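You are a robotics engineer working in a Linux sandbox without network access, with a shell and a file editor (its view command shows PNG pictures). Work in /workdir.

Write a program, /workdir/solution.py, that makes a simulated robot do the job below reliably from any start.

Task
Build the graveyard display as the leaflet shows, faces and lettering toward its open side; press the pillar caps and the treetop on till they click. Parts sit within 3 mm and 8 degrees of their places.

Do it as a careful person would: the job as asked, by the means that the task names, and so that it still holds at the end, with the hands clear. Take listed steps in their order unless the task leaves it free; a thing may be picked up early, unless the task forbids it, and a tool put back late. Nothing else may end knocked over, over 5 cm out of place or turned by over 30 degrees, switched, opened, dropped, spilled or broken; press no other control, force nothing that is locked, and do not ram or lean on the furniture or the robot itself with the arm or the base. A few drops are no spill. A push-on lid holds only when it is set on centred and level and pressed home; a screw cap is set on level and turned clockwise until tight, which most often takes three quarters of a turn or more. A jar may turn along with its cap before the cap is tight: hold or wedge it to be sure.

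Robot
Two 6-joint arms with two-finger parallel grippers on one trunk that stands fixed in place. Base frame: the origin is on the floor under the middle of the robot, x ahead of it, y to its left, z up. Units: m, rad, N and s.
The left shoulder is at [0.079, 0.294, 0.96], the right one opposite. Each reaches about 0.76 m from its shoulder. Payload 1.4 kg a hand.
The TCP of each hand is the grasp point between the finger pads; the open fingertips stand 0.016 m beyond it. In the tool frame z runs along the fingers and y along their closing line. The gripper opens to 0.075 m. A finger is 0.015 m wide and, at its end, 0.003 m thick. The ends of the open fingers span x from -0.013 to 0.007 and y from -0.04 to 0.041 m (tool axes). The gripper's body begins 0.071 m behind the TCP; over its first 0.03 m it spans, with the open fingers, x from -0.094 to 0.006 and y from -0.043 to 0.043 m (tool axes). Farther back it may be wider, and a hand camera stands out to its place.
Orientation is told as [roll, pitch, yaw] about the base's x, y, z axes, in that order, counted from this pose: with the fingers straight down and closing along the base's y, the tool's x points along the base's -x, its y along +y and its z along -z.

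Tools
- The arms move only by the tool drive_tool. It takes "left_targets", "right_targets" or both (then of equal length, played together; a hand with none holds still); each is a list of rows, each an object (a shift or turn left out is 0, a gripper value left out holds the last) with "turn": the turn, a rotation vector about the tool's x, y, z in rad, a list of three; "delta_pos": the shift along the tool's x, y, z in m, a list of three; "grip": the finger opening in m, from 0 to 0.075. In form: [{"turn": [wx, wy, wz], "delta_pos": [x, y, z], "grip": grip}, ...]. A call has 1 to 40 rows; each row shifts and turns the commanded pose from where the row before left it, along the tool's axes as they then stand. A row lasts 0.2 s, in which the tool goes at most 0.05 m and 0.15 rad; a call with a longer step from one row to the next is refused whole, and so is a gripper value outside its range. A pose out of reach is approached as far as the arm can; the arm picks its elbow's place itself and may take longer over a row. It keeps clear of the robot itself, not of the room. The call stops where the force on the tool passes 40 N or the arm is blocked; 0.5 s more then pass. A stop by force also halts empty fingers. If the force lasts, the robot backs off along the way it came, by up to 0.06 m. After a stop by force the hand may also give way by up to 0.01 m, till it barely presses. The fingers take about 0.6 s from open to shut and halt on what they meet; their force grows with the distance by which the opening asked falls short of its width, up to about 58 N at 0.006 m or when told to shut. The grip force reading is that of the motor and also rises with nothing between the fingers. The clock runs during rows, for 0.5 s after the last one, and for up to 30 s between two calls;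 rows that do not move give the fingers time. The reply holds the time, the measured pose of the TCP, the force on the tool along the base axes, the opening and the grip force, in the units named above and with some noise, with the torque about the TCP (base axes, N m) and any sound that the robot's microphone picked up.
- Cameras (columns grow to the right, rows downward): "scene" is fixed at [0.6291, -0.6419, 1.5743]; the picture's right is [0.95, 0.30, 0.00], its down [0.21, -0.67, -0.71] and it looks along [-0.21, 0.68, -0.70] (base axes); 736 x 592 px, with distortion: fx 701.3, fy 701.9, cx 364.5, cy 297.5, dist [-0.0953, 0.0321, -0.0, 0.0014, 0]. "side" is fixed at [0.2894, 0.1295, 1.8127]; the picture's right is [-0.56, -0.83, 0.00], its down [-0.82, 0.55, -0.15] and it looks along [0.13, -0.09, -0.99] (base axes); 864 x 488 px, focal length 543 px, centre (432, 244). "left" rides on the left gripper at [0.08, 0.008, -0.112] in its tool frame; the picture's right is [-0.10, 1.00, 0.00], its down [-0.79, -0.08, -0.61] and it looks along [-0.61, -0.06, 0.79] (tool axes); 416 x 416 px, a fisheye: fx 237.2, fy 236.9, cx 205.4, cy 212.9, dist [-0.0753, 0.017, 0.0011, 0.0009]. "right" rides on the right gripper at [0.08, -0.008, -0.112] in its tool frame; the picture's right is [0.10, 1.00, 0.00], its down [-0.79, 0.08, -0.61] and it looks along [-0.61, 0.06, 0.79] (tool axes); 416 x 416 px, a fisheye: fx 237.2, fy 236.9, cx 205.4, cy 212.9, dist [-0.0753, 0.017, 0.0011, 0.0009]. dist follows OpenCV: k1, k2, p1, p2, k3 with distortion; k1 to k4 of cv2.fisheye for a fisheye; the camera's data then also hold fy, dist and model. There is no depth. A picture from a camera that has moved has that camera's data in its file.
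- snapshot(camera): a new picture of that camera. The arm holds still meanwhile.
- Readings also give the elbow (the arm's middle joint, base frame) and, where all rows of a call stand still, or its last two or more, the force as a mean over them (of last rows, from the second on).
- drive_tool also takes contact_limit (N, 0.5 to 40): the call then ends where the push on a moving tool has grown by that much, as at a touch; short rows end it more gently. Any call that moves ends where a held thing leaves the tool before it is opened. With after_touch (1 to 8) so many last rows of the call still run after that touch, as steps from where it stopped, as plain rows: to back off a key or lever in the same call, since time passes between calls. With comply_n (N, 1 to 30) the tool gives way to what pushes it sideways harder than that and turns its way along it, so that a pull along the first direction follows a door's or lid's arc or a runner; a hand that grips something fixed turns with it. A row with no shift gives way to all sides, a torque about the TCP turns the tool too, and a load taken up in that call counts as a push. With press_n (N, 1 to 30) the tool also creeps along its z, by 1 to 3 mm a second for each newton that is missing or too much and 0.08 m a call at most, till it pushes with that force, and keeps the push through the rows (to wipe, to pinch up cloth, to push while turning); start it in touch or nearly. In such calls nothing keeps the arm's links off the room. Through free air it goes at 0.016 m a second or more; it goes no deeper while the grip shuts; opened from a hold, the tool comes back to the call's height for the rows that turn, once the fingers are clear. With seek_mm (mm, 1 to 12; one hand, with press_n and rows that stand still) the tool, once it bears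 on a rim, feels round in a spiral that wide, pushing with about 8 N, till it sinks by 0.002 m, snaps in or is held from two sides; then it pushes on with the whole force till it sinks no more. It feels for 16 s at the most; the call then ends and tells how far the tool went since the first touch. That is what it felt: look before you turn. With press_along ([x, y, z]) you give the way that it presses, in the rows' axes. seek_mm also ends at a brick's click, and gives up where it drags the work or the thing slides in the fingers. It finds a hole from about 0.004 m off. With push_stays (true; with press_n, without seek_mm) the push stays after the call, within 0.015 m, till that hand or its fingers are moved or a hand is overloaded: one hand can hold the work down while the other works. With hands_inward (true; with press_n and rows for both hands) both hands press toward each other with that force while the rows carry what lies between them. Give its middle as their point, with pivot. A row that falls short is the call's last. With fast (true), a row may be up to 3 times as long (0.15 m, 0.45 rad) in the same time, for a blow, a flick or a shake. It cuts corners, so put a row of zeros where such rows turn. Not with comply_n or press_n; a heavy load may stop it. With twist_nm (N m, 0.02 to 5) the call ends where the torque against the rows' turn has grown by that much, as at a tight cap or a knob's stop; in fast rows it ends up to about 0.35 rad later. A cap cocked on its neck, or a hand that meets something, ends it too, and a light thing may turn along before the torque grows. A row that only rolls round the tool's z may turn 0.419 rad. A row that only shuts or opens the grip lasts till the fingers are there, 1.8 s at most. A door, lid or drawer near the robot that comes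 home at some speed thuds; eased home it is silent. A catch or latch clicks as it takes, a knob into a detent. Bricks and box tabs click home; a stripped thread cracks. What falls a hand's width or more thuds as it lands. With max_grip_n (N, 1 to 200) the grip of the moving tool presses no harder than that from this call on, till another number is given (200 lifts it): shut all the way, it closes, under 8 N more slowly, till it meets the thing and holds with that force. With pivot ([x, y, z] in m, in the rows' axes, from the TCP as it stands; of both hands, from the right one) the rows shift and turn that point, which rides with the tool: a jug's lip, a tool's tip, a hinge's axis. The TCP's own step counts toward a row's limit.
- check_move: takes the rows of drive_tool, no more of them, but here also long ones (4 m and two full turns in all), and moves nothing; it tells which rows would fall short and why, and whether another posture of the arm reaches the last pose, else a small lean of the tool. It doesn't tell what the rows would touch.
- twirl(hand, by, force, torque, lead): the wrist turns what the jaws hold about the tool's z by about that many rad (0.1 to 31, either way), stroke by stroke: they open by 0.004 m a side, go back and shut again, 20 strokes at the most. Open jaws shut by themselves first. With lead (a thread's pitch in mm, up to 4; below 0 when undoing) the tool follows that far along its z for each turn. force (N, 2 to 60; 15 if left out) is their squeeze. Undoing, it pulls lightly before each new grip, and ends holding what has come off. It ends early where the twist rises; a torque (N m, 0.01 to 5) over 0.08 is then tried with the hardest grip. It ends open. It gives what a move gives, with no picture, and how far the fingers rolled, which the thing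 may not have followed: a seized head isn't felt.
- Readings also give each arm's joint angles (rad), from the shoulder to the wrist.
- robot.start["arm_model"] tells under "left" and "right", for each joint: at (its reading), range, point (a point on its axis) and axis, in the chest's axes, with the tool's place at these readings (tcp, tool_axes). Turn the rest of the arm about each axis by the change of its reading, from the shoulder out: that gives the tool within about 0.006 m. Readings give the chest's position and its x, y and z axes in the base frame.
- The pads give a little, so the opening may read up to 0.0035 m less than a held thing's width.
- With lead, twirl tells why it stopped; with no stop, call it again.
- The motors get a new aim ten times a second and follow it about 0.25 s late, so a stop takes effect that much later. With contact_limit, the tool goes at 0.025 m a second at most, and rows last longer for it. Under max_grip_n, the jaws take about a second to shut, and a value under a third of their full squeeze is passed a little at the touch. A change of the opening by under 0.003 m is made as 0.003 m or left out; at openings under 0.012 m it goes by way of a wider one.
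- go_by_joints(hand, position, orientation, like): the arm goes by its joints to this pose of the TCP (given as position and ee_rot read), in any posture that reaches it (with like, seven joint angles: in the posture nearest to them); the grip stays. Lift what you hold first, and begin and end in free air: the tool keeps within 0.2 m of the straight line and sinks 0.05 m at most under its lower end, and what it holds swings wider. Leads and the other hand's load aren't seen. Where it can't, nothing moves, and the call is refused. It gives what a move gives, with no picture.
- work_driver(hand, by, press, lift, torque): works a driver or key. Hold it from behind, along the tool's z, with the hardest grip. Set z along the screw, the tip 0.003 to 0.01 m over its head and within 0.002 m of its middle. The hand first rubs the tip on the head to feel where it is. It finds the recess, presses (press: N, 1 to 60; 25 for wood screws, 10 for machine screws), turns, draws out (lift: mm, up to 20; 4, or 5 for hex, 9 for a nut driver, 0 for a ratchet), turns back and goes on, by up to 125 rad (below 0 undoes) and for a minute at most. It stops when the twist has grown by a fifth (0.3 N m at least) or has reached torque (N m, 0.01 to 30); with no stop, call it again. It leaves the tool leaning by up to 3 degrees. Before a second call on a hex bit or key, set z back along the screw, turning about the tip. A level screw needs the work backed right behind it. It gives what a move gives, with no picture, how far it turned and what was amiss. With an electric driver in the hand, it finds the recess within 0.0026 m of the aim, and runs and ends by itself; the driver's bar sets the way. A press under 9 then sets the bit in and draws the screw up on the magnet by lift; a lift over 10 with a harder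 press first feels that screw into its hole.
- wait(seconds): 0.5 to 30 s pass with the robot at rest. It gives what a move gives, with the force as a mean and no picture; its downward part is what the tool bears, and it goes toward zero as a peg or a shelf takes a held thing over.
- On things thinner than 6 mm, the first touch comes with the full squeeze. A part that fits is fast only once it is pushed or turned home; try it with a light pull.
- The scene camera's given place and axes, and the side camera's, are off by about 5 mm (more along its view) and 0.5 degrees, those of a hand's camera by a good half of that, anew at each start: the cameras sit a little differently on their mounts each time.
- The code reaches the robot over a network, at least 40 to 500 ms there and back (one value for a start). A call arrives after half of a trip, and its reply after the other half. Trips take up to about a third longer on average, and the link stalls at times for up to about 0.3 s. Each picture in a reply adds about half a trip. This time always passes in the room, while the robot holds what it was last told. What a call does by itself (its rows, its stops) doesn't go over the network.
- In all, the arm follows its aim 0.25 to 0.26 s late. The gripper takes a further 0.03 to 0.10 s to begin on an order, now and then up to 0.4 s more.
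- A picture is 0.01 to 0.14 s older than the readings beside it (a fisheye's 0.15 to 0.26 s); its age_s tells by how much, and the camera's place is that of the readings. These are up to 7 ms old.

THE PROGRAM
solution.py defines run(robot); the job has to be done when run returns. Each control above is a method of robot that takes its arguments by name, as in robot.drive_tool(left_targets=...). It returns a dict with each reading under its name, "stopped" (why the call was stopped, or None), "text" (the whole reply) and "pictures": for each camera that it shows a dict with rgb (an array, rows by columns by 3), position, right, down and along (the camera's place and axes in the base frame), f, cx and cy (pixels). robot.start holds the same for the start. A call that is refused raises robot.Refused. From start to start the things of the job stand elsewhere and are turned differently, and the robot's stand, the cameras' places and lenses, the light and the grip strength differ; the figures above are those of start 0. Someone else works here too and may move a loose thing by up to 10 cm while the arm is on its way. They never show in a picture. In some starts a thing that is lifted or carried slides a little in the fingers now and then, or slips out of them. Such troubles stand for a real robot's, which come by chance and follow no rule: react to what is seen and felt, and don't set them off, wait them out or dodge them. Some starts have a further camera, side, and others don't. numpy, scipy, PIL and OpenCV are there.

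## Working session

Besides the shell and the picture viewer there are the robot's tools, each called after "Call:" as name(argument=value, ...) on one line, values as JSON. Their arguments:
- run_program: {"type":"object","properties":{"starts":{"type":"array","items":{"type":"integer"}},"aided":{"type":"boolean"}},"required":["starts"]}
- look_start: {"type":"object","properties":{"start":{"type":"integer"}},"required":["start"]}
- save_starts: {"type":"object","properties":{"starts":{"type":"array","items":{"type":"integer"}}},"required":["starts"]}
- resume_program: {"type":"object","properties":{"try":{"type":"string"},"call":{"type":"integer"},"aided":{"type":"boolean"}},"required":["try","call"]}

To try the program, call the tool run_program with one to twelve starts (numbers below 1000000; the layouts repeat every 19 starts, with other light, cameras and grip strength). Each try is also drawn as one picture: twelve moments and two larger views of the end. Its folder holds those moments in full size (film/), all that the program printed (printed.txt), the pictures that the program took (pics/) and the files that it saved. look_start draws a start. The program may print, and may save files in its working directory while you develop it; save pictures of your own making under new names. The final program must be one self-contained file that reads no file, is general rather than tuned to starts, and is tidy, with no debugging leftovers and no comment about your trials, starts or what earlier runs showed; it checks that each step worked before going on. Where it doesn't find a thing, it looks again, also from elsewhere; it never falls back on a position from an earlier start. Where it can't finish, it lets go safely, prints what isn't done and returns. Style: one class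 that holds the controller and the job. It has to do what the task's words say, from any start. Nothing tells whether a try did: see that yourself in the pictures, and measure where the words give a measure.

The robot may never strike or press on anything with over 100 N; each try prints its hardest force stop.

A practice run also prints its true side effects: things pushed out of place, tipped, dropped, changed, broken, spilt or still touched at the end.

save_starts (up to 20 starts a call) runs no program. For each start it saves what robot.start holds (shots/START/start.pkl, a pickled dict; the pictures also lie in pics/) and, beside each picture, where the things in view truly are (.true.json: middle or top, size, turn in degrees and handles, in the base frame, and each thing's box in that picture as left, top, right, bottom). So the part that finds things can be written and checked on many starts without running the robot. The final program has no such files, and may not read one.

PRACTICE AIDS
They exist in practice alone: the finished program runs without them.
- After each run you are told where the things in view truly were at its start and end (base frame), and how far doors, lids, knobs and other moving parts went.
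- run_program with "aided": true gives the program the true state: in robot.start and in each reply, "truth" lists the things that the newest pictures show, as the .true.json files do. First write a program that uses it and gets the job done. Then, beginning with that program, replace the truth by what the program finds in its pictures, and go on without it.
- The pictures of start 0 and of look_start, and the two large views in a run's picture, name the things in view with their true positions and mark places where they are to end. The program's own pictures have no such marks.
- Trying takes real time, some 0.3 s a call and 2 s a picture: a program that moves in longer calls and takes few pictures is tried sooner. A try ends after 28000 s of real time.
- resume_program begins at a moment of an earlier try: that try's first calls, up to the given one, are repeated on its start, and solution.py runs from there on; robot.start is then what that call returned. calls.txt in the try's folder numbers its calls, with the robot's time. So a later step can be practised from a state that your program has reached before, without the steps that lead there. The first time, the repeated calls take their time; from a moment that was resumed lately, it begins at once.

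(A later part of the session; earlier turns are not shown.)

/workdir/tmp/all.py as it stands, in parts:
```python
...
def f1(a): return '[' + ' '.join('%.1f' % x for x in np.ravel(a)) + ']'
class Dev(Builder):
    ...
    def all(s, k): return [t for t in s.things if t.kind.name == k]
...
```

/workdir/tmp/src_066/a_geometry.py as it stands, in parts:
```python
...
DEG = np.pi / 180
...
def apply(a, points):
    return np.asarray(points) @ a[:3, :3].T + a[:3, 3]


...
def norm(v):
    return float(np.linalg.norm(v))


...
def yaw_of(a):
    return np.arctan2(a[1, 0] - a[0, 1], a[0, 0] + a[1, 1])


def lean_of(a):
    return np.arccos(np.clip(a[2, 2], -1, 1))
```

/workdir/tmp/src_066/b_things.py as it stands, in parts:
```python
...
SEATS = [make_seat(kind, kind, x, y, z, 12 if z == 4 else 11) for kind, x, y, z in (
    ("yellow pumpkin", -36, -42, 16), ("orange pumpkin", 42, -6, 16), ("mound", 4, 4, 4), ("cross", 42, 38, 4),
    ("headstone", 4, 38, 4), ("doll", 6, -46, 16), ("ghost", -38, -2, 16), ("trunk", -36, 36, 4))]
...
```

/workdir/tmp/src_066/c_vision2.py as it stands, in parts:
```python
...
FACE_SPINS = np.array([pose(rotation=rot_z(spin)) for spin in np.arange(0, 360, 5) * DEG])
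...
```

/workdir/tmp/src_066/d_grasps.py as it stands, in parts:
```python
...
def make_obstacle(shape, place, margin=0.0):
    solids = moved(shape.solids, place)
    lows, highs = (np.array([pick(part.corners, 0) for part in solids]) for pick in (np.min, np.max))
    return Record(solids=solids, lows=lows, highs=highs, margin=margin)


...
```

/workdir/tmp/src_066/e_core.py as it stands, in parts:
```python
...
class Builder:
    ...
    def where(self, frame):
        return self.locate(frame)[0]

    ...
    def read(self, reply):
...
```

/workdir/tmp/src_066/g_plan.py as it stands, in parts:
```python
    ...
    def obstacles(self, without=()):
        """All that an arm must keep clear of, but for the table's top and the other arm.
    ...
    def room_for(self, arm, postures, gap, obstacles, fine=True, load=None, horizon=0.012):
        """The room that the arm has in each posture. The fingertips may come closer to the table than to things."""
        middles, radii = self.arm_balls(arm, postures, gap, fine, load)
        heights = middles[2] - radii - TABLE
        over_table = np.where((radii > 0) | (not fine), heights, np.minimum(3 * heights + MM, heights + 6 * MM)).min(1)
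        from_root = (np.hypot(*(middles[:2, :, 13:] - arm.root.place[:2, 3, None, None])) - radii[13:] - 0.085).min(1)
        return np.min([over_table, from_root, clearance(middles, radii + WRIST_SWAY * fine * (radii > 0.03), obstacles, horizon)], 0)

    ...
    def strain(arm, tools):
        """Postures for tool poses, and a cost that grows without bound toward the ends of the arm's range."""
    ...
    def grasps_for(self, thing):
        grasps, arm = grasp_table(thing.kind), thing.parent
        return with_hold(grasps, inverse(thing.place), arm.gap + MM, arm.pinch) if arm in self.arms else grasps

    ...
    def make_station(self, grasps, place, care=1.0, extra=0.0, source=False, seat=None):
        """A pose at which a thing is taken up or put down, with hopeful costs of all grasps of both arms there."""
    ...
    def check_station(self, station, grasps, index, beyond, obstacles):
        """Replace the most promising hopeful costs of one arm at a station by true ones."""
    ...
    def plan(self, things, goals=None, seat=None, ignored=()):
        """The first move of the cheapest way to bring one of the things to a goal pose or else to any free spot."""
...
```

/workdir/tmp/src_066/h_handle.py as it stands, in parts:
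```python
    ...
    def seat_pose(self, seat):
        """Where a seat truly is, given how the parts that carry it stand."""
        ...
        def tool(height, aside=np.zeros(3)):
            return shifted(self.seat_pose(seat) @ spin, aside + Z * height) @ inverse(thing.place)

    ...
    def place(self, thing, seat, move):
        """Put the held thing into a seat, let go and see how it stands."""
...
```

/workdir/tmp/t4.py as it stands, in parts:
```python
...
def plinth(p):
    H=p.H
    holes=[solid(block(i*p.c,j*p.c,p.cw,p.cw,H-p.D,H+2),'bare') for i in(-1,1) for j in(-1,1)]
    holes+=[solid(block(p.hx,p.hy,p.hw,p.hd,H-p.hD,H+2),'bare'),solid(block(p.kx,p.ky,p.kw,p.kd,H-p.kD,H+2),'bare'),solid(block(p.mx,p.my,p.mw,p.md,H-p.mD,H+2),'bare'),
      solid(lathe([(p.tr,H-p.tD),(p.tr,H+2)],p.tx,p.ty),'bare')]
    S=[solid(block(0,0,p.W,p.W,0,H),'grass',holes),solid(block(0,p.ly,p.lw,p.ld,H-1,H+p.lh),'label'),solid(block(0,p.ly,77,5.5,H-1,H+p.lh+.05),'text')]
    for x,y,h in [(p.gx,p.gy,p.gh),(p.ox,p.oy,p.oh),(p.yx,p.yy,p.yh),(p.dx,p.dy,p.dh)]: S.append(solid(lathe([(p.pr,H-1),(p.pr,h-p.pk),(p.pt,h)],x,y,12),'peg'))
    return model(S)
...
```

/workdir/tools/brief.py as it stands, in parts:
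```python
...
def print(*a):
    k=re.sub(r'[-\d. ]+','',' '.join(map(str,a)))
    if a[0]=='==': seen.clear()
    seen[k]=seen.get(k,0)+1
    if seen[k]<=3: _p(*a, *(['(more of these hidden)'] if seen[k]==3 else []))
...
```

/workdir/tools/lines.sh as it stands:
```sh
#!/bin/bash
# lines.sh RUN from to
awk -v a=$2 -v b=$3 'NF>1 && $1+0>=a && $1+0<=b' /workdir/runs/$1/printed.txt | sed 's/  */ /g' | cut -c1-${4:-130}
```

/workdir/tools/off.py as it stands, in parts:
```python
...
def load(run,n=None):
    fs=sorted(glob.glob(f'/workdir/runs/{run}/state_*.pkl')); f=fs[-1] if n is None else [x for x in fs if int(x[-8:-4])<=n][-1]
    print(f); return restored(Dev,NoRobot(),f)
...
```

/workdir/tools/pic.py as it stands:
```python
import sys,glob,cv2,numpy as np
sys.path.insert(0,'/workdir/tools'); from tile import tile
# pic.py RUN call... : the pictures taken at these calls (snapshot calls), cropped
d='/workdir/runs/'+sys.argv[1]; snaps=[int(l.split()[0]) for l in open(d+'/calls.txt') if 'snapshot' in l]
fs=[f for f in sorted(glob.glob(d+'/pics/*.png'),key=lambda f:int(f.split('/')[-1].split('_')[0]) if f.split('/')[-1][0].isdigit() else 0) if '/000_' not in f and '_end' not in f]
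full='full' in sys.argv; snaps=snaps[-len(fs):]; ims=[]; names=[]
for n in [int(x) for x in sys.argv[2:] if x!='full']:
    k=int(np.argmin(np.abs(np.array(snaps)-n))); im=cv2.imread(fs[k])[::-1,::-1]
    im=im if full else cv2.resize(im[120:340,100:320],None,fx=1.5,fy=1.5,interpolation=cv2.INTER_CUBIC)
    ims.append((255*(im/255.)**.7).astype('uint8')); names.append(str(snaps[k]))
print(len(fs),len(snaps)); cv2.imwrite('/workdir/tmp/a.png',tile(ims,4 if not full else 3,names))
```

```bash
cd /workdir && tools/lines.sh 066_start305 128 200 140; ls runs/066_start305/film | head -20
```

```text
128 hover [-1.4 0.4 1.0] aside [0.0 0.0] F -0.2
129 try [-0.7 0.3 -1.7] aside [0.0 0.0] F 0.3
132 hover [0.6 -0.3 1.6] aside [0.2 0.0] F -0.1
133 try [-0.1 -0.5 -4.0] aside [0.2 0.0] F 0.6
135 cross q0.15 s0.6 b1.00 held [15.2 -0.3 41.5]
135 down [0.1 -0.5 0.8] aside [0.2 0.0] F 4.44
138 plinth q0.12 s1.3 b0.80 
138 cross q0.10 s1.6 b0.53 
138 PLACED cross [0.1 0.2 0.2 -0.7 0.2 -0.5] True
140 plinth q0.06 s1.6 b0.95 
140 stand q0.13 s1.9 b0.84 
140 headstone q0.08 s1.0 b0.38 
140 signs headstone 0 0.00 -1.15
140 headstone q0.08 s0.4 b0.39 
140 FACED headstone 145.62
140 PLAN t342 cpu29 headstone [573.2 -139.9] right cost 1.4 to headstone tilts 30 30 w10 z42 lean False
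142 headstone q0.09 s0.4 b0.52 
144 landed [-4.9 -1.5 -3.3 -0.4 0.8 -0.1] [-2.0 -0.3 0.4]
147 landed [0.1 0.6 2.2 -0.1 0.2 0.1] [-0.1 0.8 0.5]
148 grip 9.4 of 10.0, 54.7 N
150 headstone q0.15 s1.4 b1.00 held [21.8 -0.0 48.2]
151 ! stopped in row 7 (right hand): the held thing left the tool; the commanded pose is now the measured one ['stopped in row 7 (right hand
152 TROUBLE the headstone has slipped out of the fingers
154 plinth q0.07 s3.1 b0.84 
154 stand q0.12 s1.0 b0.84 
156 plinth q0.14 s1.9 b0.82 
156 rack q0.18 s1.1 b0.59 
156 stand q0.16 s2.4 b0.87 
158 lag [-6.1 2.6 -6.3 12.3 10.5 -6.9] s43
159 plinth q0.11 s1.8 b0.69 
159 stand q0.34 s2.9 b0.68 
159 FOUND headstone [529.1 -91.5 745.1] up [0.0 1.0 0.0] yaw -83 [3878.8 6025.1 4782.8] 
161 plinth q0.04 s2.3 b0.75 
161 stand q0.14 s1.9 b0.75 
161 headstone q0.07 s1.7 b0.75 
161 signs headstone 180 0.09 0.00
164 plinth q0.15 s2.1 b0.73 
164 rack q0.24 s1.7 b0.44 
164 stand q0.15 s2.5 b0.79 
164 headstone q0.13 s3.7 b0.70 
164 signs headstone 180 0.00 -0.41
164 headstone q0.12 s1.7 b0.76 
164 FACED headstone -79.28
164 TROUBLE no way to move the headstone
168 plinth q0.14 s1.3 b0.75 
168 rack q0.23 s1.6 b0.26 
168 stand q0.14 s2.6 b0.92 
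170 plinth q0.13 s1.9 b0.73 
170 stand q0.27 s1.3 b0.70 
172 plinth q0.13 s1.8 b0.78 
172 rack q0.25 s1.3 b0.44 
172 stand q0.11 s1.9 b0.75 
172 FOUND headstone [528.1 -91.7 745.1] up [0.0 1.0 0.0] yaw -82 [3809.7 6611.9 4879.1] 
174 plinth q0.13 s1.1 b0.77 
174 rack q0.36 s2.1 b0.22 
174 stand q0.12 s1.1 b0.79 
174 headstone q0.09 s0.5 b0.64 
174 signs headstone 0 0.00 -0.60
174 headstone q0.08 s0.3 b0.63 
174 FACED headstone -79.36
174 TROUBLE no way to move the headstone
175 TROUBLE no way to move the headstone
177 plinth q0.14 s1.4 b0.81 
177 rack q0.31 s1.0 b0.33 
177 stand q0.12 s1.1 b0.73 
179 plinth q0.10 s1.0 b0.81 
179 rack q0.27 s1.7 b0.36 
179 stand q0.50 s1.2 b0.59 
181 plinth q0.27 s0.6 b0.69 
181 stand q0.13 s0.7 b0.67 
183 plinth q0.10 s0.3 b0.82 
183 rack q0.28 s1.6 b0.38 
183 stand q0.27 s2.4 b0.60 
185 plinth q0.13 s1.6 b0.77 
185 rack q0.38 s1.3 b0.23 
185 stand q0.12 s1.1 b0.70 
185 FOUND headstone [528.5 -91.8 745.1] up [0.0 1.0 0.0] yaw -82 [3143.3 4408.5 3885.0] 
187 plinth q0.12 s2.6 b0.79 
187 stand q0.12 s1.3 b0.72 
187 headstone q0.08 s0.9 b0.33 
187 signs headstone 0 0.00 -0.63
187 headstone q0.07 s0.4 b0.33 
187 FACED headstone -79.06
187 TROUBLE no way to move the headstone
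189 TROUBLE no way to move the headstone
191 plinth q0.13 s1.5 b0.79 
191 rack q0.39 s0.6 b0.19 
191 stand q0.12 s0.9 b0.68 
193 plinth q0.21 s1.0 b0.83 
193 stand q0.15 s0.6 b0.71 
195 plinth q0.14 s0.8 b0.79 
195 rack q0.24 s1.4 b0.24 
197 plinth q0.10 s2.1 b0.83 
197 rack q0.23 s1.8 b0.44 
199 plinth q0.15 s2.2 b0.76 
199 stand q0.15 s0.7 b0.58 
00_0s.png
01_50s.png
02_103s.png
03_165s.png
04_229s.png
05_325s.png
06_523s.png
07_766s.png
08_950s.png
09_1122s.png
10_1403s.png
11_1578s.png
```

View /workdir/runs/066_start305/film.png

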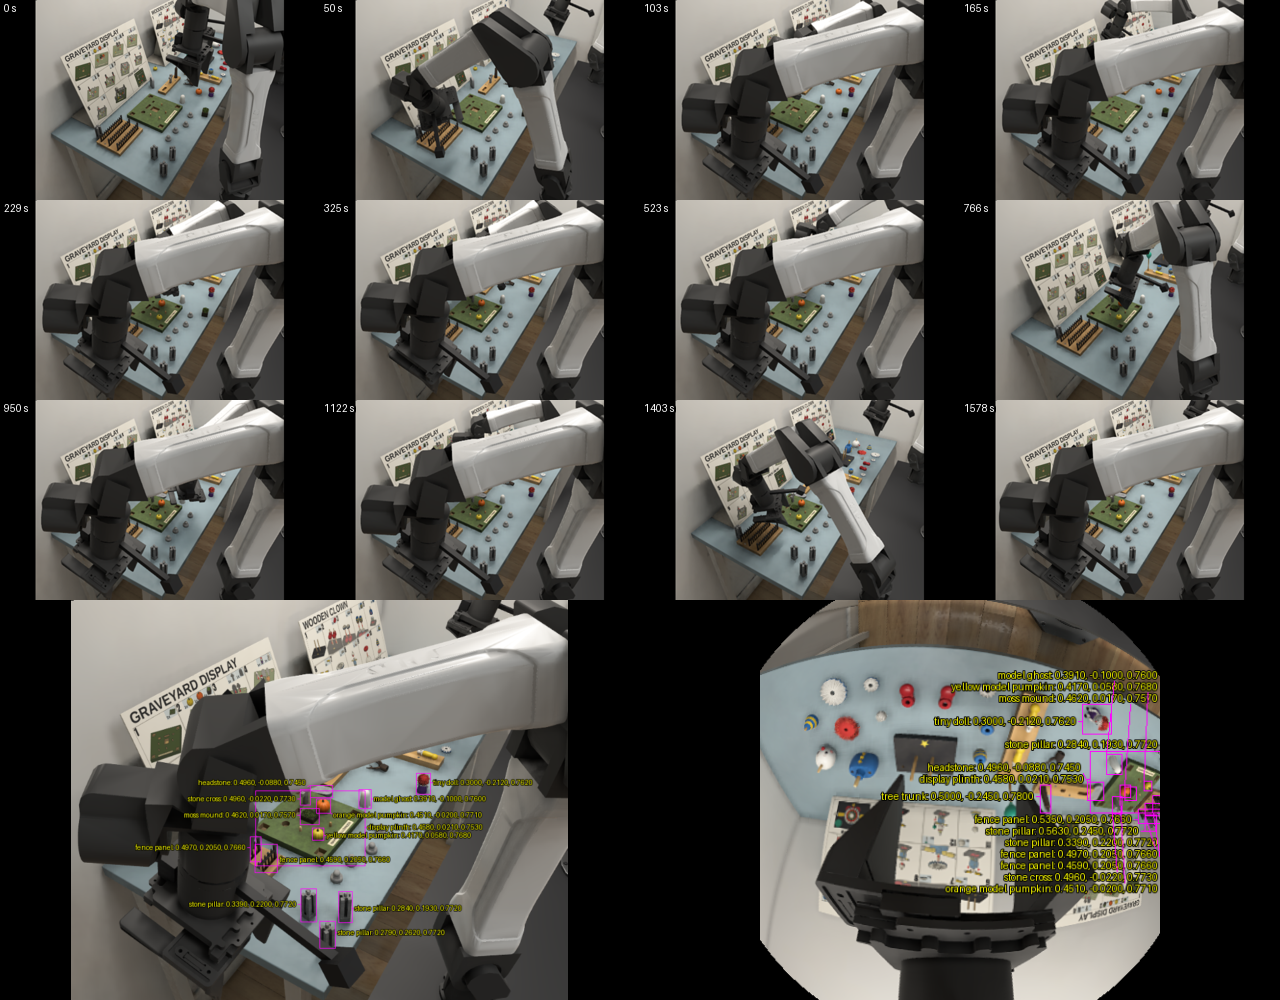

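```bash
cd /workdir && python tools/pic.py 066_start305 161 174 full; python - <<'E'
exec(open('/workdir/tools/off.py').read())
s=load('066_start305',175)
h=s.all('headstone')[0]
for t in s.things:
    if not t.lost:
        P=s.where(t); c=apply(P,t.shape.middle)
        if norm(c-apply(s.where(h),h.shape.middle))<0.13: print(t.kind.name,f1(c*1e3),'%.0f'%(yaw_of(P)/DEG))
C=apply(s.where(h),h.shape.corners)
print(f1(C.min(0)*1e3),f1(C.max(0)*1e3))
for b in (s.plinth,s.stand):
    print(b.kind.name, apply(s.where(b),b.shape.solids[0].corners)[:,:2].round(3).tolist()[:8])
E
```

```text
174 174
/workdir/runs/066_start305/state_0175.pkl
stand [504.4 -191.8 746.5] -91
plinth [465.1 13.5 753.5] -92
orange pumpkin [457.2 -27.7 770.6] 43
mound [468.7 9.0 757.2] -92
cross [501.8 -30.3 773.0] -93
ghost [397.2 -107.7 759.5] 71
[474.4 -113.1 738.6] [531.0 -76.5 750.0]
plinth [[0.385, 0.101], [0.385, 0.101], [0.552, 0.094], [0.552, 0.094], [0.378, -0.067], [0.378, -0.067], [0.546, -0.074], [0.546, -0.074]]
stand [[0.486, -0.114], [0.486, -0.114], [0.526, -0.114], [0.526, -0.114], [0.483, -0.27], [0.483, -0.27], [0.523, -0.27], [0.523, -0.27]]
```

View /workdir/tmp/a.png

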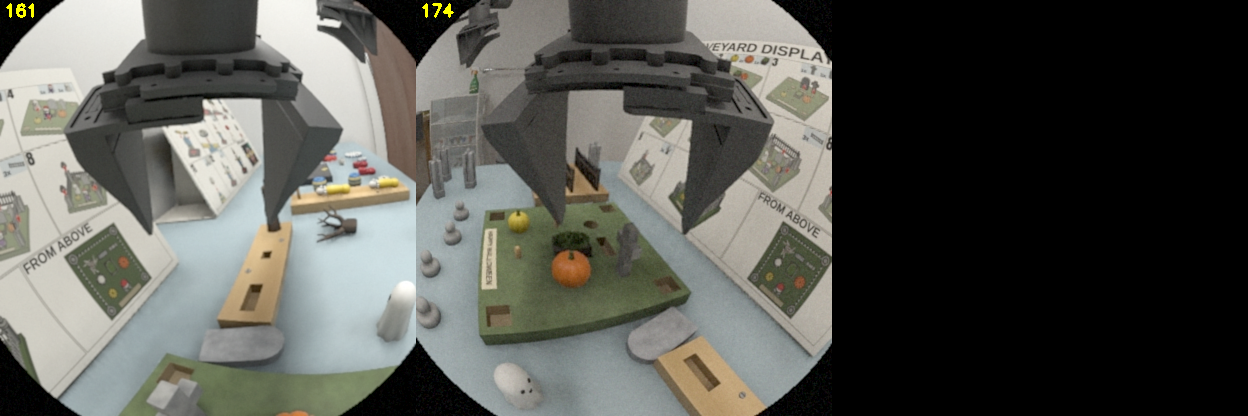

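```bash
cd /workdir && grep -E "PLAN|TROUBLE|DRAG|PLACED (treetop|doll)|GAP|  !" runs/066_start309/printed.txt | awk '$1>=740 && $1<=1215' | sed -E 's/cpu[0-9]+ //' | cut -c1-140; tools/lines.sh 066_start309 779 830 120 | head -60
```

```text
755   ! None ['heard: snap']
759 PLAN t1572 treetop [407.8 -119.8] right cost 9.8 to [414.5 -160.2] tilts 14 14 w17 z6 lean False
779 PLAN t1620 treetop [412.9 -159.6] left cost 5.8 to treetop tilts 37 48 w17 z6 lean False
857 TROUBLE the treetop does not go in
866 PLACED doll [0.1 0.2 0.2 0.7 0.7 4.8] True 4 4
866 PLAN t1801 aside treetop [428.8 27.7] left cost 2.3 to [440.0 190.1] tilts 33 37 w17 z4 lean False
872 PLAN t1813 treetop [436.8 190.6] left cost 5.6 to treetop tilts 36 48 w17 z4 lean False
953 TROUBLE the treetop does not go in
962 PLACED doll [-0.0 0.4 0.1 0.9 0.8 9.3] False 4 4
962 PLAN t1991 aside treetop [481.8 16.8] left cost 2.7 to [439.8 190.0] tilts 37 36 w17 z3 lean False
968 PLAN t2005 doll [408.4 5.7] left cost 0.8 to doll tilts 1 0 w22 z16 lean False
990 PLACED doll [0.1 -0.0 -0.0 0.3 0.5 1.2] True
990 PLAN t2043 treetop [439.0 190.0] left cost 5.5 to treetop tilts 33 51 w17 z6 lean False
1069 TROUBLE the treetop does not go in
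1078 PLACED doll [0.1 0.2 -0.5 0.5 0.5 10.4] False 4 4
1078 PLAN t2222 aside treetop [455.4 18.7] left cost 2.8 to [439.7 190.0] tilts 21 34 w17 z10 lean False
1084 PLAN t2236 doll [408.1 5.5] left cost 0.8 to doll tilts 1 0 w22 z16 lean False
1104 PLACED doll [-0.1 -0.1 -0.0 0.6 -0.1 0.3] True
1104 PLAN t2271 treetop [438.9 191.3] left cost 7.0 to treetop tilts 37 48 w17 z6 lean False
1113 TROUBLE the plinth is not where it was
1116 PLAN t2306 treetop [504.8 56.9] left cost 2.3 to treetop tilts 14 48 w17 z6 lean False
1118 TROUBLE the plinth is not where it was
1121 PLAN t2326 aside treetop [454.3 42.1] left cost 3.3 to [439.8 190.1] tilts 14 37 w17 z6 lean False
1127 PLAN t2339 treetop [439.6 191.8] left cost 5.7 to treetop tilts 36 48 w17 z6 lean False
1141 TROUBLE the plinth is not where it was
1145 PLAN t2382 treetop [490.5 142.0] left cost 1.7 to treetop tilts 24 48 w17 z6 lean False
1148 TROUBLE there is no room for the hand
1149 PLAN t2398 aside treetop [483.8 65.2] left cost 2.7 to [439.8 190.0] tilts 48 36 w17 z6 lean False
1155 PLAN t2411 treetop [439.0 190.0] left cost 3.9 to treetop tilts 30 54 w17 z6 lean False
1178 PLACED treetop [0.0 0.0 3.0 0.0 0.0 165.2] False
1181 GAP yellow pumpkin [422.2 -29.4 756.7] -353/519
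1183 GAP yellow pumpkin [425.2 -30.4 756.7] -407/576
1183 GAP cross [490.0 61.7 742.5] -580/874
1189 GAP yellow pumpkin [423.7 -28.2 756.7] -476/696
1189 GAP treetop [411.8 49.3 808.4] -640/1005
1189 PLACED treetop [-0.8 -1.0 3.0 5.5 -0.9 169.1] True 1 4
1189 PLACED doll [-0.1 -0.1 -0.0 0.6 -0.1 0.3] True 0 4
1213 PLAN t2602 aside orange pumpkin [452.9 -22.1] right cost 0.8 to [394.4 -147.5] tilts 0 0 w30 z11 lean False
779 treetop q0.14 s1.2 b0.80 
779 PLAN t1620 cpu100 treetop [412.9 -159.6] left cost 5.8 to treetop tilts 37 48 w17 z6 lean False
782 treetop q0.34 s2.6 b0.91 
784 landed [0.7 -0.3 0.5 0.1 -0.0 0.6] [-1.0 1.6 0.7]
785 grip 15.9 of 17.0, 55.4 N
787 treetop q0.75 s1.6 b1.00 held [-3.1 -0.0 17.3]
789 plinth q0.29 s5.4 b0.42 
789 treetop q0.32 s1.1 b1.00 held [-2.3 -0.1 17.2]
789 trunk q0.15 s0.4 b0.72 
791 hover [-0.7 1.4 6.4] aside [0.0 0.0] F 0.59
792 plinth q0.31 s1.6 b0.43 
792 treetop q0.28 s0.7 b1.00 held [-2.3 -0.1 16.9]
792 trunk q0.15 s0.6 b0.70 
794 hover [-0.6 -1.2 1.8] aside [0.0 0.0] F 1.1
795 try [0.1 -1.8 -2.8] aside [0.0 0.0] F 3.3
798 hover [-0.3 -0.4 2.3] aside [0.0 0.0] F 0.7
799 try [0.9 -1.8 -0.7] aside [0.0 0.0] F 3.0
802 hover [-1.3 2.2 -0.7] aside [0.2 0.2] F 0.7
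805 hover [1.2 -0.6 0.5] aside [0.2 0.2] F 1.0
806 try [2.9 -1.3 0.3] aside [0.2 0.2] F 3.2
809 hover [0.1 1.0 -0.3] aside [0.0 0.5] F 0.3
810 try [2.0 -0.0 0.3] aside [0.0 0.5] F 4.6
813 hover [0.9 -0.3 8.5] aside [0.0 0.2] F 0.6
814 plinth q0.30 s4.4 b0.42 
814 treetop q0.29 s0.7 b1.00 held [-1.3 -0.0 15.5]
814 trunk q0.14 s0.5 b0.72 
816 hover [-1.1 0.9 -0.0] aside [0.0 0.0] F 0.7
817 try [2.5 -2.3 -0.4] aside [0.0 0.0] F 4.8
820 hover [0.6 -0.4 1.1] aside [0.0 0.0] F 0.0
821 try [1.0 0.1 -0.5] aside [0.0 0.0] F 4.6
824 hover [-1.2 -0.8 0.2] aside [-0.5 0.0] F 1.1
825 try [-0.5 -1.1 -1.9] aside [-0.5 0.0] F 3.5
828 hover [-0.1 1.1 0.4] aside [0.0 0.8] F -0.1
829 try [2.0 -0.4 0.3] aside [0.0 0.8] F 3.1
```

```bash
cd /workdir && tools/lines.sh 066_start309 830 857 100 | grep -v hover| head -30; echo ...; tools/lines.sh 066_start309 1104 1192 110 | grep -v -E "hover|opinion" | head -90; python tools/pic.py 066_start309 789 792 814 full
```

```text
833 try [1.6 -1.5 -0.9] aside [-0.5 0.5] F 2.8
837 plinth q0.32 s3.7 b0.43 
837 treetop q0.26 s0.3 b1.00 held [-1.2 0.0 15.7]
837 trunk q0.15 s1.3 b0.73 
840 try [1.7 0.5 -0.2] aside [0.5 0.8] F 3.4
844 try [3.3 1.2 1.3] aside [1.0 2.3] F 4.3
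848 try [1.3 1.2 -0.2] aside [0.2 2.5] F 3.6
852 try [-1.9 -0.5 -2.7] aside [-2.8 -0.2] F 3.6
856 try [3.1 1.3 -0.2] aside [0.8 3.3] F 3.2
857 TROUBLE the treetop does not go in
...
1104 plinth q0.29 s1.4 b0.43 
1104 doll q0.57 s0.9 b0.37 
1104 PLACED doll [-0.1 -0.1 -0.0 0.6 -0.1 0.3] True
1104 PLAN t2271 cpu147 treetop [438.9 191.3] left cost 7.0 to treetop tilts 37 48 w17 z6 lean False
1106 treetop q0.32 s0.3 b0.94 
1108 landed [0.3 -0.9 0.6 0.0 0.0 0.3] [-2.6 2.0 2.0]
1109 grip 15.9 of 17.0, 55.3 N
1111 treetop q0.57 s0.9 b1.00 held [-3.1 -0.0 17.5]
1113 plinth q0.33 s5.9 b0.44 
1113 plinth q0.33 s5.9 b0.44 
1113 TROUBLE the plinth is not where it was
1116 plinth q0.35 s2.5 b0.47 
1116 rack q0.19 s3.1 b0.79 
1116 stand q0.17 s2.1 b0.57 
1116 PLAN t2306 cpu151 treetop [504.8 56.9] left cost 2.3 to treetop tilts 14 48 w17 z6 lean False
1118 plinth q0.31 s6.0 b0.45 
1118 plinth q0.31 s6.1 b0.45 
1118 TROUBLE the plinth is not where it was
1121 plinth q0.31 s2.2 b0.45 
1121 rack q0.21 s3.3 b0.71 
1121 stand q0.16 s3.5 b0.52 
1121 PLAN t2326 cpu154 aside treetop [454.3 42.1] left cost 3.3 to [439.8 190.1] tilts 14 37 w17 z6 lean False
1123 treetop q0.59 s0.6 b1.00 held [-3.2 -0.1 17.0]
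1127 treetop q0.32 s0.8 b0.91 
1127 PLAN t2339 cpu155 treetop [439.6 191.8] left cost 5.7 to treetop tilts 36 48 w17 z6 lean False
1129 treetop q0.35 s0.4 b0.92 
1131 landed [-2.9 0.8 1.8 0.1 0.6 0.3] [-0.8 0.5 0.2]
1134 landed [3.0 -0.8 1.8 0.1 -0.2 0.2] [-0.5 0.9 0.4]
1136 landed [-2.1 2.1 -0.3 0.2 0.4 0.3] [-3.2 2.6 4.7]
1137 grip 15.9 of 17.0, 55.1 N
1139 treetop q0.72 s1.4 b1.00 held [-6.2 -0.0 18.0]
1141 plinth q0.33 s6.1 b0.43 
1141 plinth q0.60 s5.8 b0.44 
1141 TROUBLE the plinth is not where it was
1145 plinth q0.51 s2.1 b0.46 
1145 rack q0.27 s3.4 b0.72 
1145 stand q0.17 s2.4 b0.48 
1145 PLAN t2382 cpu159 treetop [490.5 142.0] left cost 1.7 to treetop tilts 24 48 w17 z6 lean False
1148 plinth q0.34 s5.6 b0.44 
1148 plinth q0.66 s0.7 b0.41 
1148 treetop q0.42 s0.9 b1.00 held [-6.0 -0.0 17.6]
1148 trunk q0.60 s0.8 b-0.06 
1148 TROUBLE there is no room for the hand
1149 PLAN t2398 cpu161 aside treetop [483.8 65.2] left cost 2.7 to [439.8 190.0] tilts 48 36 w17 z6 lean False
1151 treetop q0.62 s0.6 b1.00 held [-6.1 0.0 17.6]
1155 treetop q0.34 s0.8 b0.92 
1155 PLAN t2411 cpu162 treetop [439.0 190.0] left cost 3.9 to treetop tilts 30 54 w17 z6 lean False
1157 treetop q0.29 s0.7 b0.92 
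1159 landed [-1.7 1.0 1.0 0.2 0.2 -0.0] [-2.3 0.7 1.8]
1162 landed [-0.8 1.2 0.9 0.2 0.2 -0.2] [-1.6 1.2 2.2]
1163 grip 15.9 of 17.0, 54.7 N
1165 treetop q0.74 s1.0 b1.00 held [-5.5 -0.0 15.2]
1167 plinth q0.86 s2.7 b0.36 
1167 treetop q0.59 s0.8 b1.00 held [-5.4 0.0 15.0]
1167 trunk q1.30 s3.7 b-0.25 
1170 plinth q0.86 s2.5 b0.32 
1170 treetop q0.58 s1.5 b1.00 held [-5.3 0.0 14.9]
1170 trunk q1.26 s3.9 b0.15 
1173 try [0.9 -0.9 -7.3] aside [0.0 0.0] F 1.0
1175 treetop q0.61 s1.8 b1.00 held [-4.9 0.1 15.1]
1175 down [1.9 -2.3 0.1] aside [0.0 0.0] F 0.99
1178 plinth q0.89 s5.0 b0.35 
1178 treetop q1.31 s2.1 b-0.05 
1178 PLACED treetop [0.0 0.0 3.0 0.0 0.0 165.2] False
1181 plinth q0.69 s3.3 b0.33 
1181 stand q0.20 s3.6 b0.65 
1181 GAP yellow pumpkin [422.2 -29.4 756.7] -353/519
1183 plinth q0.77 s4.7 b0.44 
1183 rack q0.20 s5.0 b0.75 
1183 stand q0.19 s2.3 b0.57 
1183 GAP yellow pumpkin [425.2 -30.4 756.7] -407/576
1183 GAP cross [490.0 61.7 742.5] -580/874
1186 plinth q0.86 s2.2 b0.34 
1186 rack q0.30 s3.8 b0.63 
1189 plinth q0.67 s2.4 b0.20 
1189 rack q0.15 s3.7 b0.53 
1189 stand q0.12 s3.1 b0.63 
1189 GAP yellow pumpkin [423.7 -28.2 756.7] -476/696
1189 GAP treetop [411.8 49.3 808.4] -640/1005
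1189 face headstone 25 0.00 -0.56 False
1189 face ghost 125 0.02 -0.33 False
1189 PLACED treetop [-0.8 -1.0 3.0 5.5 -0.9 169.1] True 1 4
1189 PLACED front right cap [0.5 -0.0 1.6 7.5 0.2 0.3] True 4 4
1189 PLACED front left cap [-0.3 0.2 1.2 0.7 1.8 0.3] True 3 3
1189 PLACED back right cap [0.6 0.3 2.3 -0.5 -2.4 0.3] True 4 4
1189 PLACED back left cap [-0.6 0.9 1.9 1.7 -1.8 0.2] True 3 3
1189 PLACED right fence [0.5 0.0 -0.9 0.4 0.6 0.2] True 4 4
1189 PLACED left fence [-1.0 0.0 0.2 0.0 -0.0 -0.0] False 1 4
1189 PLACED back fence [-0.2 0.2 0.1 0.1 -0.0 -0.3] True 3 3
1189 PLACED front right pillar [-1.1 -1.0 -0.3 -0.3 -0.4 2.9] True 2 3
391 391
```

View /workdir/tmp/a.png

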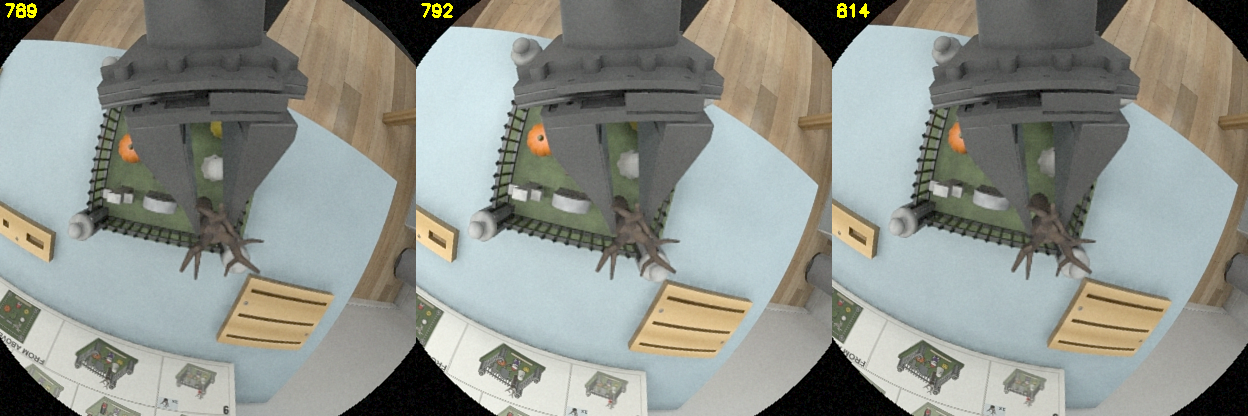

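```bash
cd /workdir && cat > tmp/t303.py <<'E'
exec(open('/workdir/tools/off.py').read())
import io,contextlib
os.chdir('/workdir/tmp')
for n in (779,1104,1116,1127,1145,1149,1178):
    with contextlib.redirect_stdout(io.StringIO()): s=load('066_start309',n)
    print(n,f1(s.where(s.plinth)[:3,3]*1e3),'%.1f'%(yaw_of(s.where(s.plinth))/DEG),s.plinth.lost)
s=load('066_start309',779); seat=SEATS[-1]; t=s.all('treetop')[0]; s.busy=t
m=s.plan([t],s.seat_pose(seat)@FACE_SPINS[::3],seat); print(m.arm.name,m.cost,180-lean_of(m.tool)/DEG)
P=s.strain(m.arm,m.tool[None])[0]
for o in s.things:
    if o is not t and not o.lost:
        r=s.room_for(m.arm,P,m.width,[make_obstacle(o.kind.bulk,s.where(o))],horizon=.03)[0]; r2=s.room_for(m.arm,P,m.width,[make_obstacle(o.kind.shape,s.where(o))],horizon=.03)[0]
        if r<.02: print(o.kind.name,f1(o.place[:3,3]*1e3),'%.1f %.1f'%(r*1e3,r2*1e3))
g=s.grasps_for(t); ob=s.obstacles([t])
for k,goal in enumerate(s.seat_pose(seat)@FACE_SPINS[::3]):
    st=s.make_station(g,goal,seat=seat); out=[]
    for i in (0,1):
        for _ in range(6): s.check_station(st,g,i,np.zeros(len(g.costs)),ob)
        c=np.where(st.checked[i],st.costs[i],np.inf); f,v=np.unravel_index(c.argmin(),c.shape)
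        out.append('%.1f tilt %.0f'%(c.min(),180-lean_of(goal@g.tools[f,v])/DEG))
    print(k*15,out,end='; ')
E
python tmp/t303.py; for r in runs/0{58,64,66}_*; do grep -E "PLAN.* treetop .*to treetop" $r/printed.txt | tail -1 | awk '{printf "%s/%s ", $10,$15}'; done
```

```text
779 [447.9 18.2 740.0] -82.4 False
1104 [452.5 19.1 740.0] -80.8 False
1116 [452.6 19.4 740.0] -80.6 False
1127 [452.1 19.4 740.0] -80.7 False
1145 [452.2 19.4 740.0] -80.7 False
1149 [453.3 21.4 740.0] 10.0 False
1178 [449.8 17.7 740.0] 9.7 False
/workdir/runs/066_start309/state_0779.pkl
left 5.846939 48.0
headstone [4.3 38.5 3.5] 17.6 17.6
doll [6.2 -46.2 16.0] 7.8 5.9
ghost [-38.4 -1.9 16.6] 10.8 10.8
trunk [-36.2 35.7 2.9] 3.2 3.2
pillar [-67.7 -68.0 3.8] 15.0 15.0
pillar [67.8 -68.0 4.1] 12.3 12.3
fence [-68.0 0.0 14.8] 16.7 18.9
fence [67.8 0.0 16.0] 19.8 19.8
cap [-67.9 -68.0 61.6] 16.4 16.4
cap [68.3 -67.6 61.6] 10.3 10.3
0 ['2.8 tilt 20', '3.0 tilt 60']; 15 ['1.9 tilt 48', '3.0 tilt 60']; 30 ['1.7 tilt 60', '9.6 tilt 70']; 45 ['1.7 tilt 60', '3.0 tilt 60']; 60 ['1.7 tilt 60', '3.0 tilt 60']; 75 ['1.7 tilt 60', '2.0 tilt 60']; 90 ['1.7 tilt 60', '1.8 tilt 60']; 105 ['1.7 tilt 60', '1.7 tilt 60']; 120 ['1.7 tilt 60', '1.7 tilt 60']; 135 ['1.6 tilt 20', '1.7 tilt 60']; 150 ['1.5 tilt 20', '2.2 tilt 50']; 165 ['2.4 tilt 20', '1.7 tilt 60']; 180 ['3.2 tilt 60', '1.7 tilt 60']; 195 ['3.2 tilt 60', '1.8 tilt 60']; 210 ['3.2 tilt 60', '2.2 tilt 60']; 225 ['3.2 tilt 60', '2.9 tilt 50']; 240 ['3.2 tilt 60', '3.2 tilt 60']; 255 ['3.3 tilt 60', '3.2 tilt 60']; 270 ['3.0 tilt 60', '3.5 tilt 60']; 285 ['3.0 tilt 60', '3.2 tilt 60']; 300 ['2.9 tilt 60', '3.2 tilt 60']; 315 ['2.9 tilt 60', '3.3 tilt 60']; 330 ['2.9 tilt 60', '3.1 tilt 60']; 345 ['2.0 tilt 20', '3.0 tilt 60']; 9.6/73 4.0/48 7.5/48 4.2/51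 6.6/48 4.2/48 5.9/60 5.8/51 4.8/51 9.4/60 5.7/51 7.8/48 10.1/73 4.4/48 8.0/60 8.3/60 8.0/60 4.6/51 5.0/51 4.8/48 2.2/64 8.9/60 4.0/48 7.8/48 3.2/51 3.9/54 3.3/51 8.1/60 
```

```bash
cd /workdir && python - <<'E'
import glob,re,numpy as np
early=[];late=[];S=[]
for d in sorted(glob.glob('runs/0[56][4864]_*')):
    if d.endswith(('309','237','216')): continue
    n=0; q=[]
    for l in open(d+'/printed.txt'):
        w=l.split()
        if len(w)>3 and w[1]=='PLACED' and w[-1] in('True','False'): n+=1
        if len(w)>4 and w[1]=='plinth' and w[2].startswith('q'): q.append((n,float(w[2][1:]),float(w[3][1:]),float(w[4][1:])))
    q=np.array(q)
    if not len(q): continue
    a=q[q[:,0]<8];b=q[q[:,0]>=15]
    if len(b): print(d[-12:],'early %.2f %.2f'%(np.median(a[:,1]),a[:,1].max()),'late %.2f %.2f %.2f'%(np.median(b[:,1]),np.percentile(b[:,1],90),b[:,1].max()),'surprising:',[(x[1],x[2],x[3]) for x in q.tolist() if x[2]>5.5][:6])
E
```

```text
054_start200 early 0.14 0.38 late 0.35 1.01 1.21 surprising: [(0.59, 22.7, 0.38), (1.21, 8.7, 0.07), (0.86, 15.1, 0.29), (1.0, 12.6, 0.06), (0.41, 9.4, 0.4), (1.06, 9.2, 0.32)]
054_start201 early 0.10 0.20 late 0.31 0.37 0.41 surprising: []
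054_start202 early 0.12 0.29 late 0.29 0.34 0.36 surprising: []
054_start203 early 0.12 0.28 late 0.26 0.31 0.40 surprising: []
054_start205 early 0.08 0.26 late 0.23 0.41 0.45 surprising: []
054_start206 early 0.11 0.31 late 0.31 0.38 0.38 surprising: []
054_start207 early 0.15 0.57 late 0.36 0.44 0.55 surprising: [(0.49, 6.4, 0.44)]
054_start208 early 0.10 0.31 late 0.23 0.33 0.45 surprising: []
058_start210 early 0.12 0.31 late 0.26 0.31 0.36 surprising: []
058_start211 early 0.11 0.24 late 0.30 0.37 0.46 surprising: []
058_start212 early 0.10 0.25 late 0.30 0.37 0.45 surprising: []
058_start213 early 0.11 0.28 late 0.26 0.30 0.42 surprising: []
058_start214 early 0.12 0.35 late 0.26 0.31 0.37 surprising: []
058_start215 early 0.17 0.32 late 0.23 0.30 0.31 surprising: []
058_start217 early 0.11 0.25 late 0.27 0.34 0.44 surprising: []
058_start219 early 0.10 0.23 late 0.23 0.31 0.41 surprising: [(0.1, 7.6, 0.8)]
064_start230 early 0.12 0.32 late 0.33 0.38 0.41 surprising: []
064_start238 early 0.10 0.23 late 0.24 0.34 0.37 surprising: [(0.16, 17.0, 0.8)]
064_start241 early 0.11 0.28 late 0.28 0.32 0.44 surprising: []
064_start242 early 0.10 0.25 late 0.27 0.31 0.58 surprising: []
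064_start243 early 0.10 0.38 late 0.23 0.26 0.32 surprising: []
064_start254 early 0.11 0.24 late 0.26 0.35 0.41 surprising: []
064_start273 early 0.10 0.19 late 0.21 0.40 0.61 surprising: []
064_start292 early 0.11 0.49 late 0.31 0.44 0.51 surprising: []
066_start300 early 0.09 0.14 late 0.24 0.29 0.35 surprising: []
066_start301 early 0.10 0.22 late 0.21 0.25 0.26 surprising: []
066_start302 early 0.11 0.41 late 0.26 0.32 0.34 surprising: []
066_start303 early 0.12 0.34 late 0.29 0.34 1.16 surprising: [(1.16, 13.7, 0.08)]
066_start304 early 0.11 0.27 late 0.27 0.34 0.42 surprising: []
066_start306 early 0.09 0.21 late 0.21 0.24 0.32 surprising: []
066_start307 early 0.10 0.23 late 0.20 0.26 0.30 surprising: []
066_start308 early 0.11 0.25 late 0.25 0.32 0.35 surprising: []
066_start310 early 0.15 0.32 late 0.35 0.40 0.42 surprising: []
066_start311 early 0.12 0.50 late 0.35 0.41 0.49 surprising: []
```

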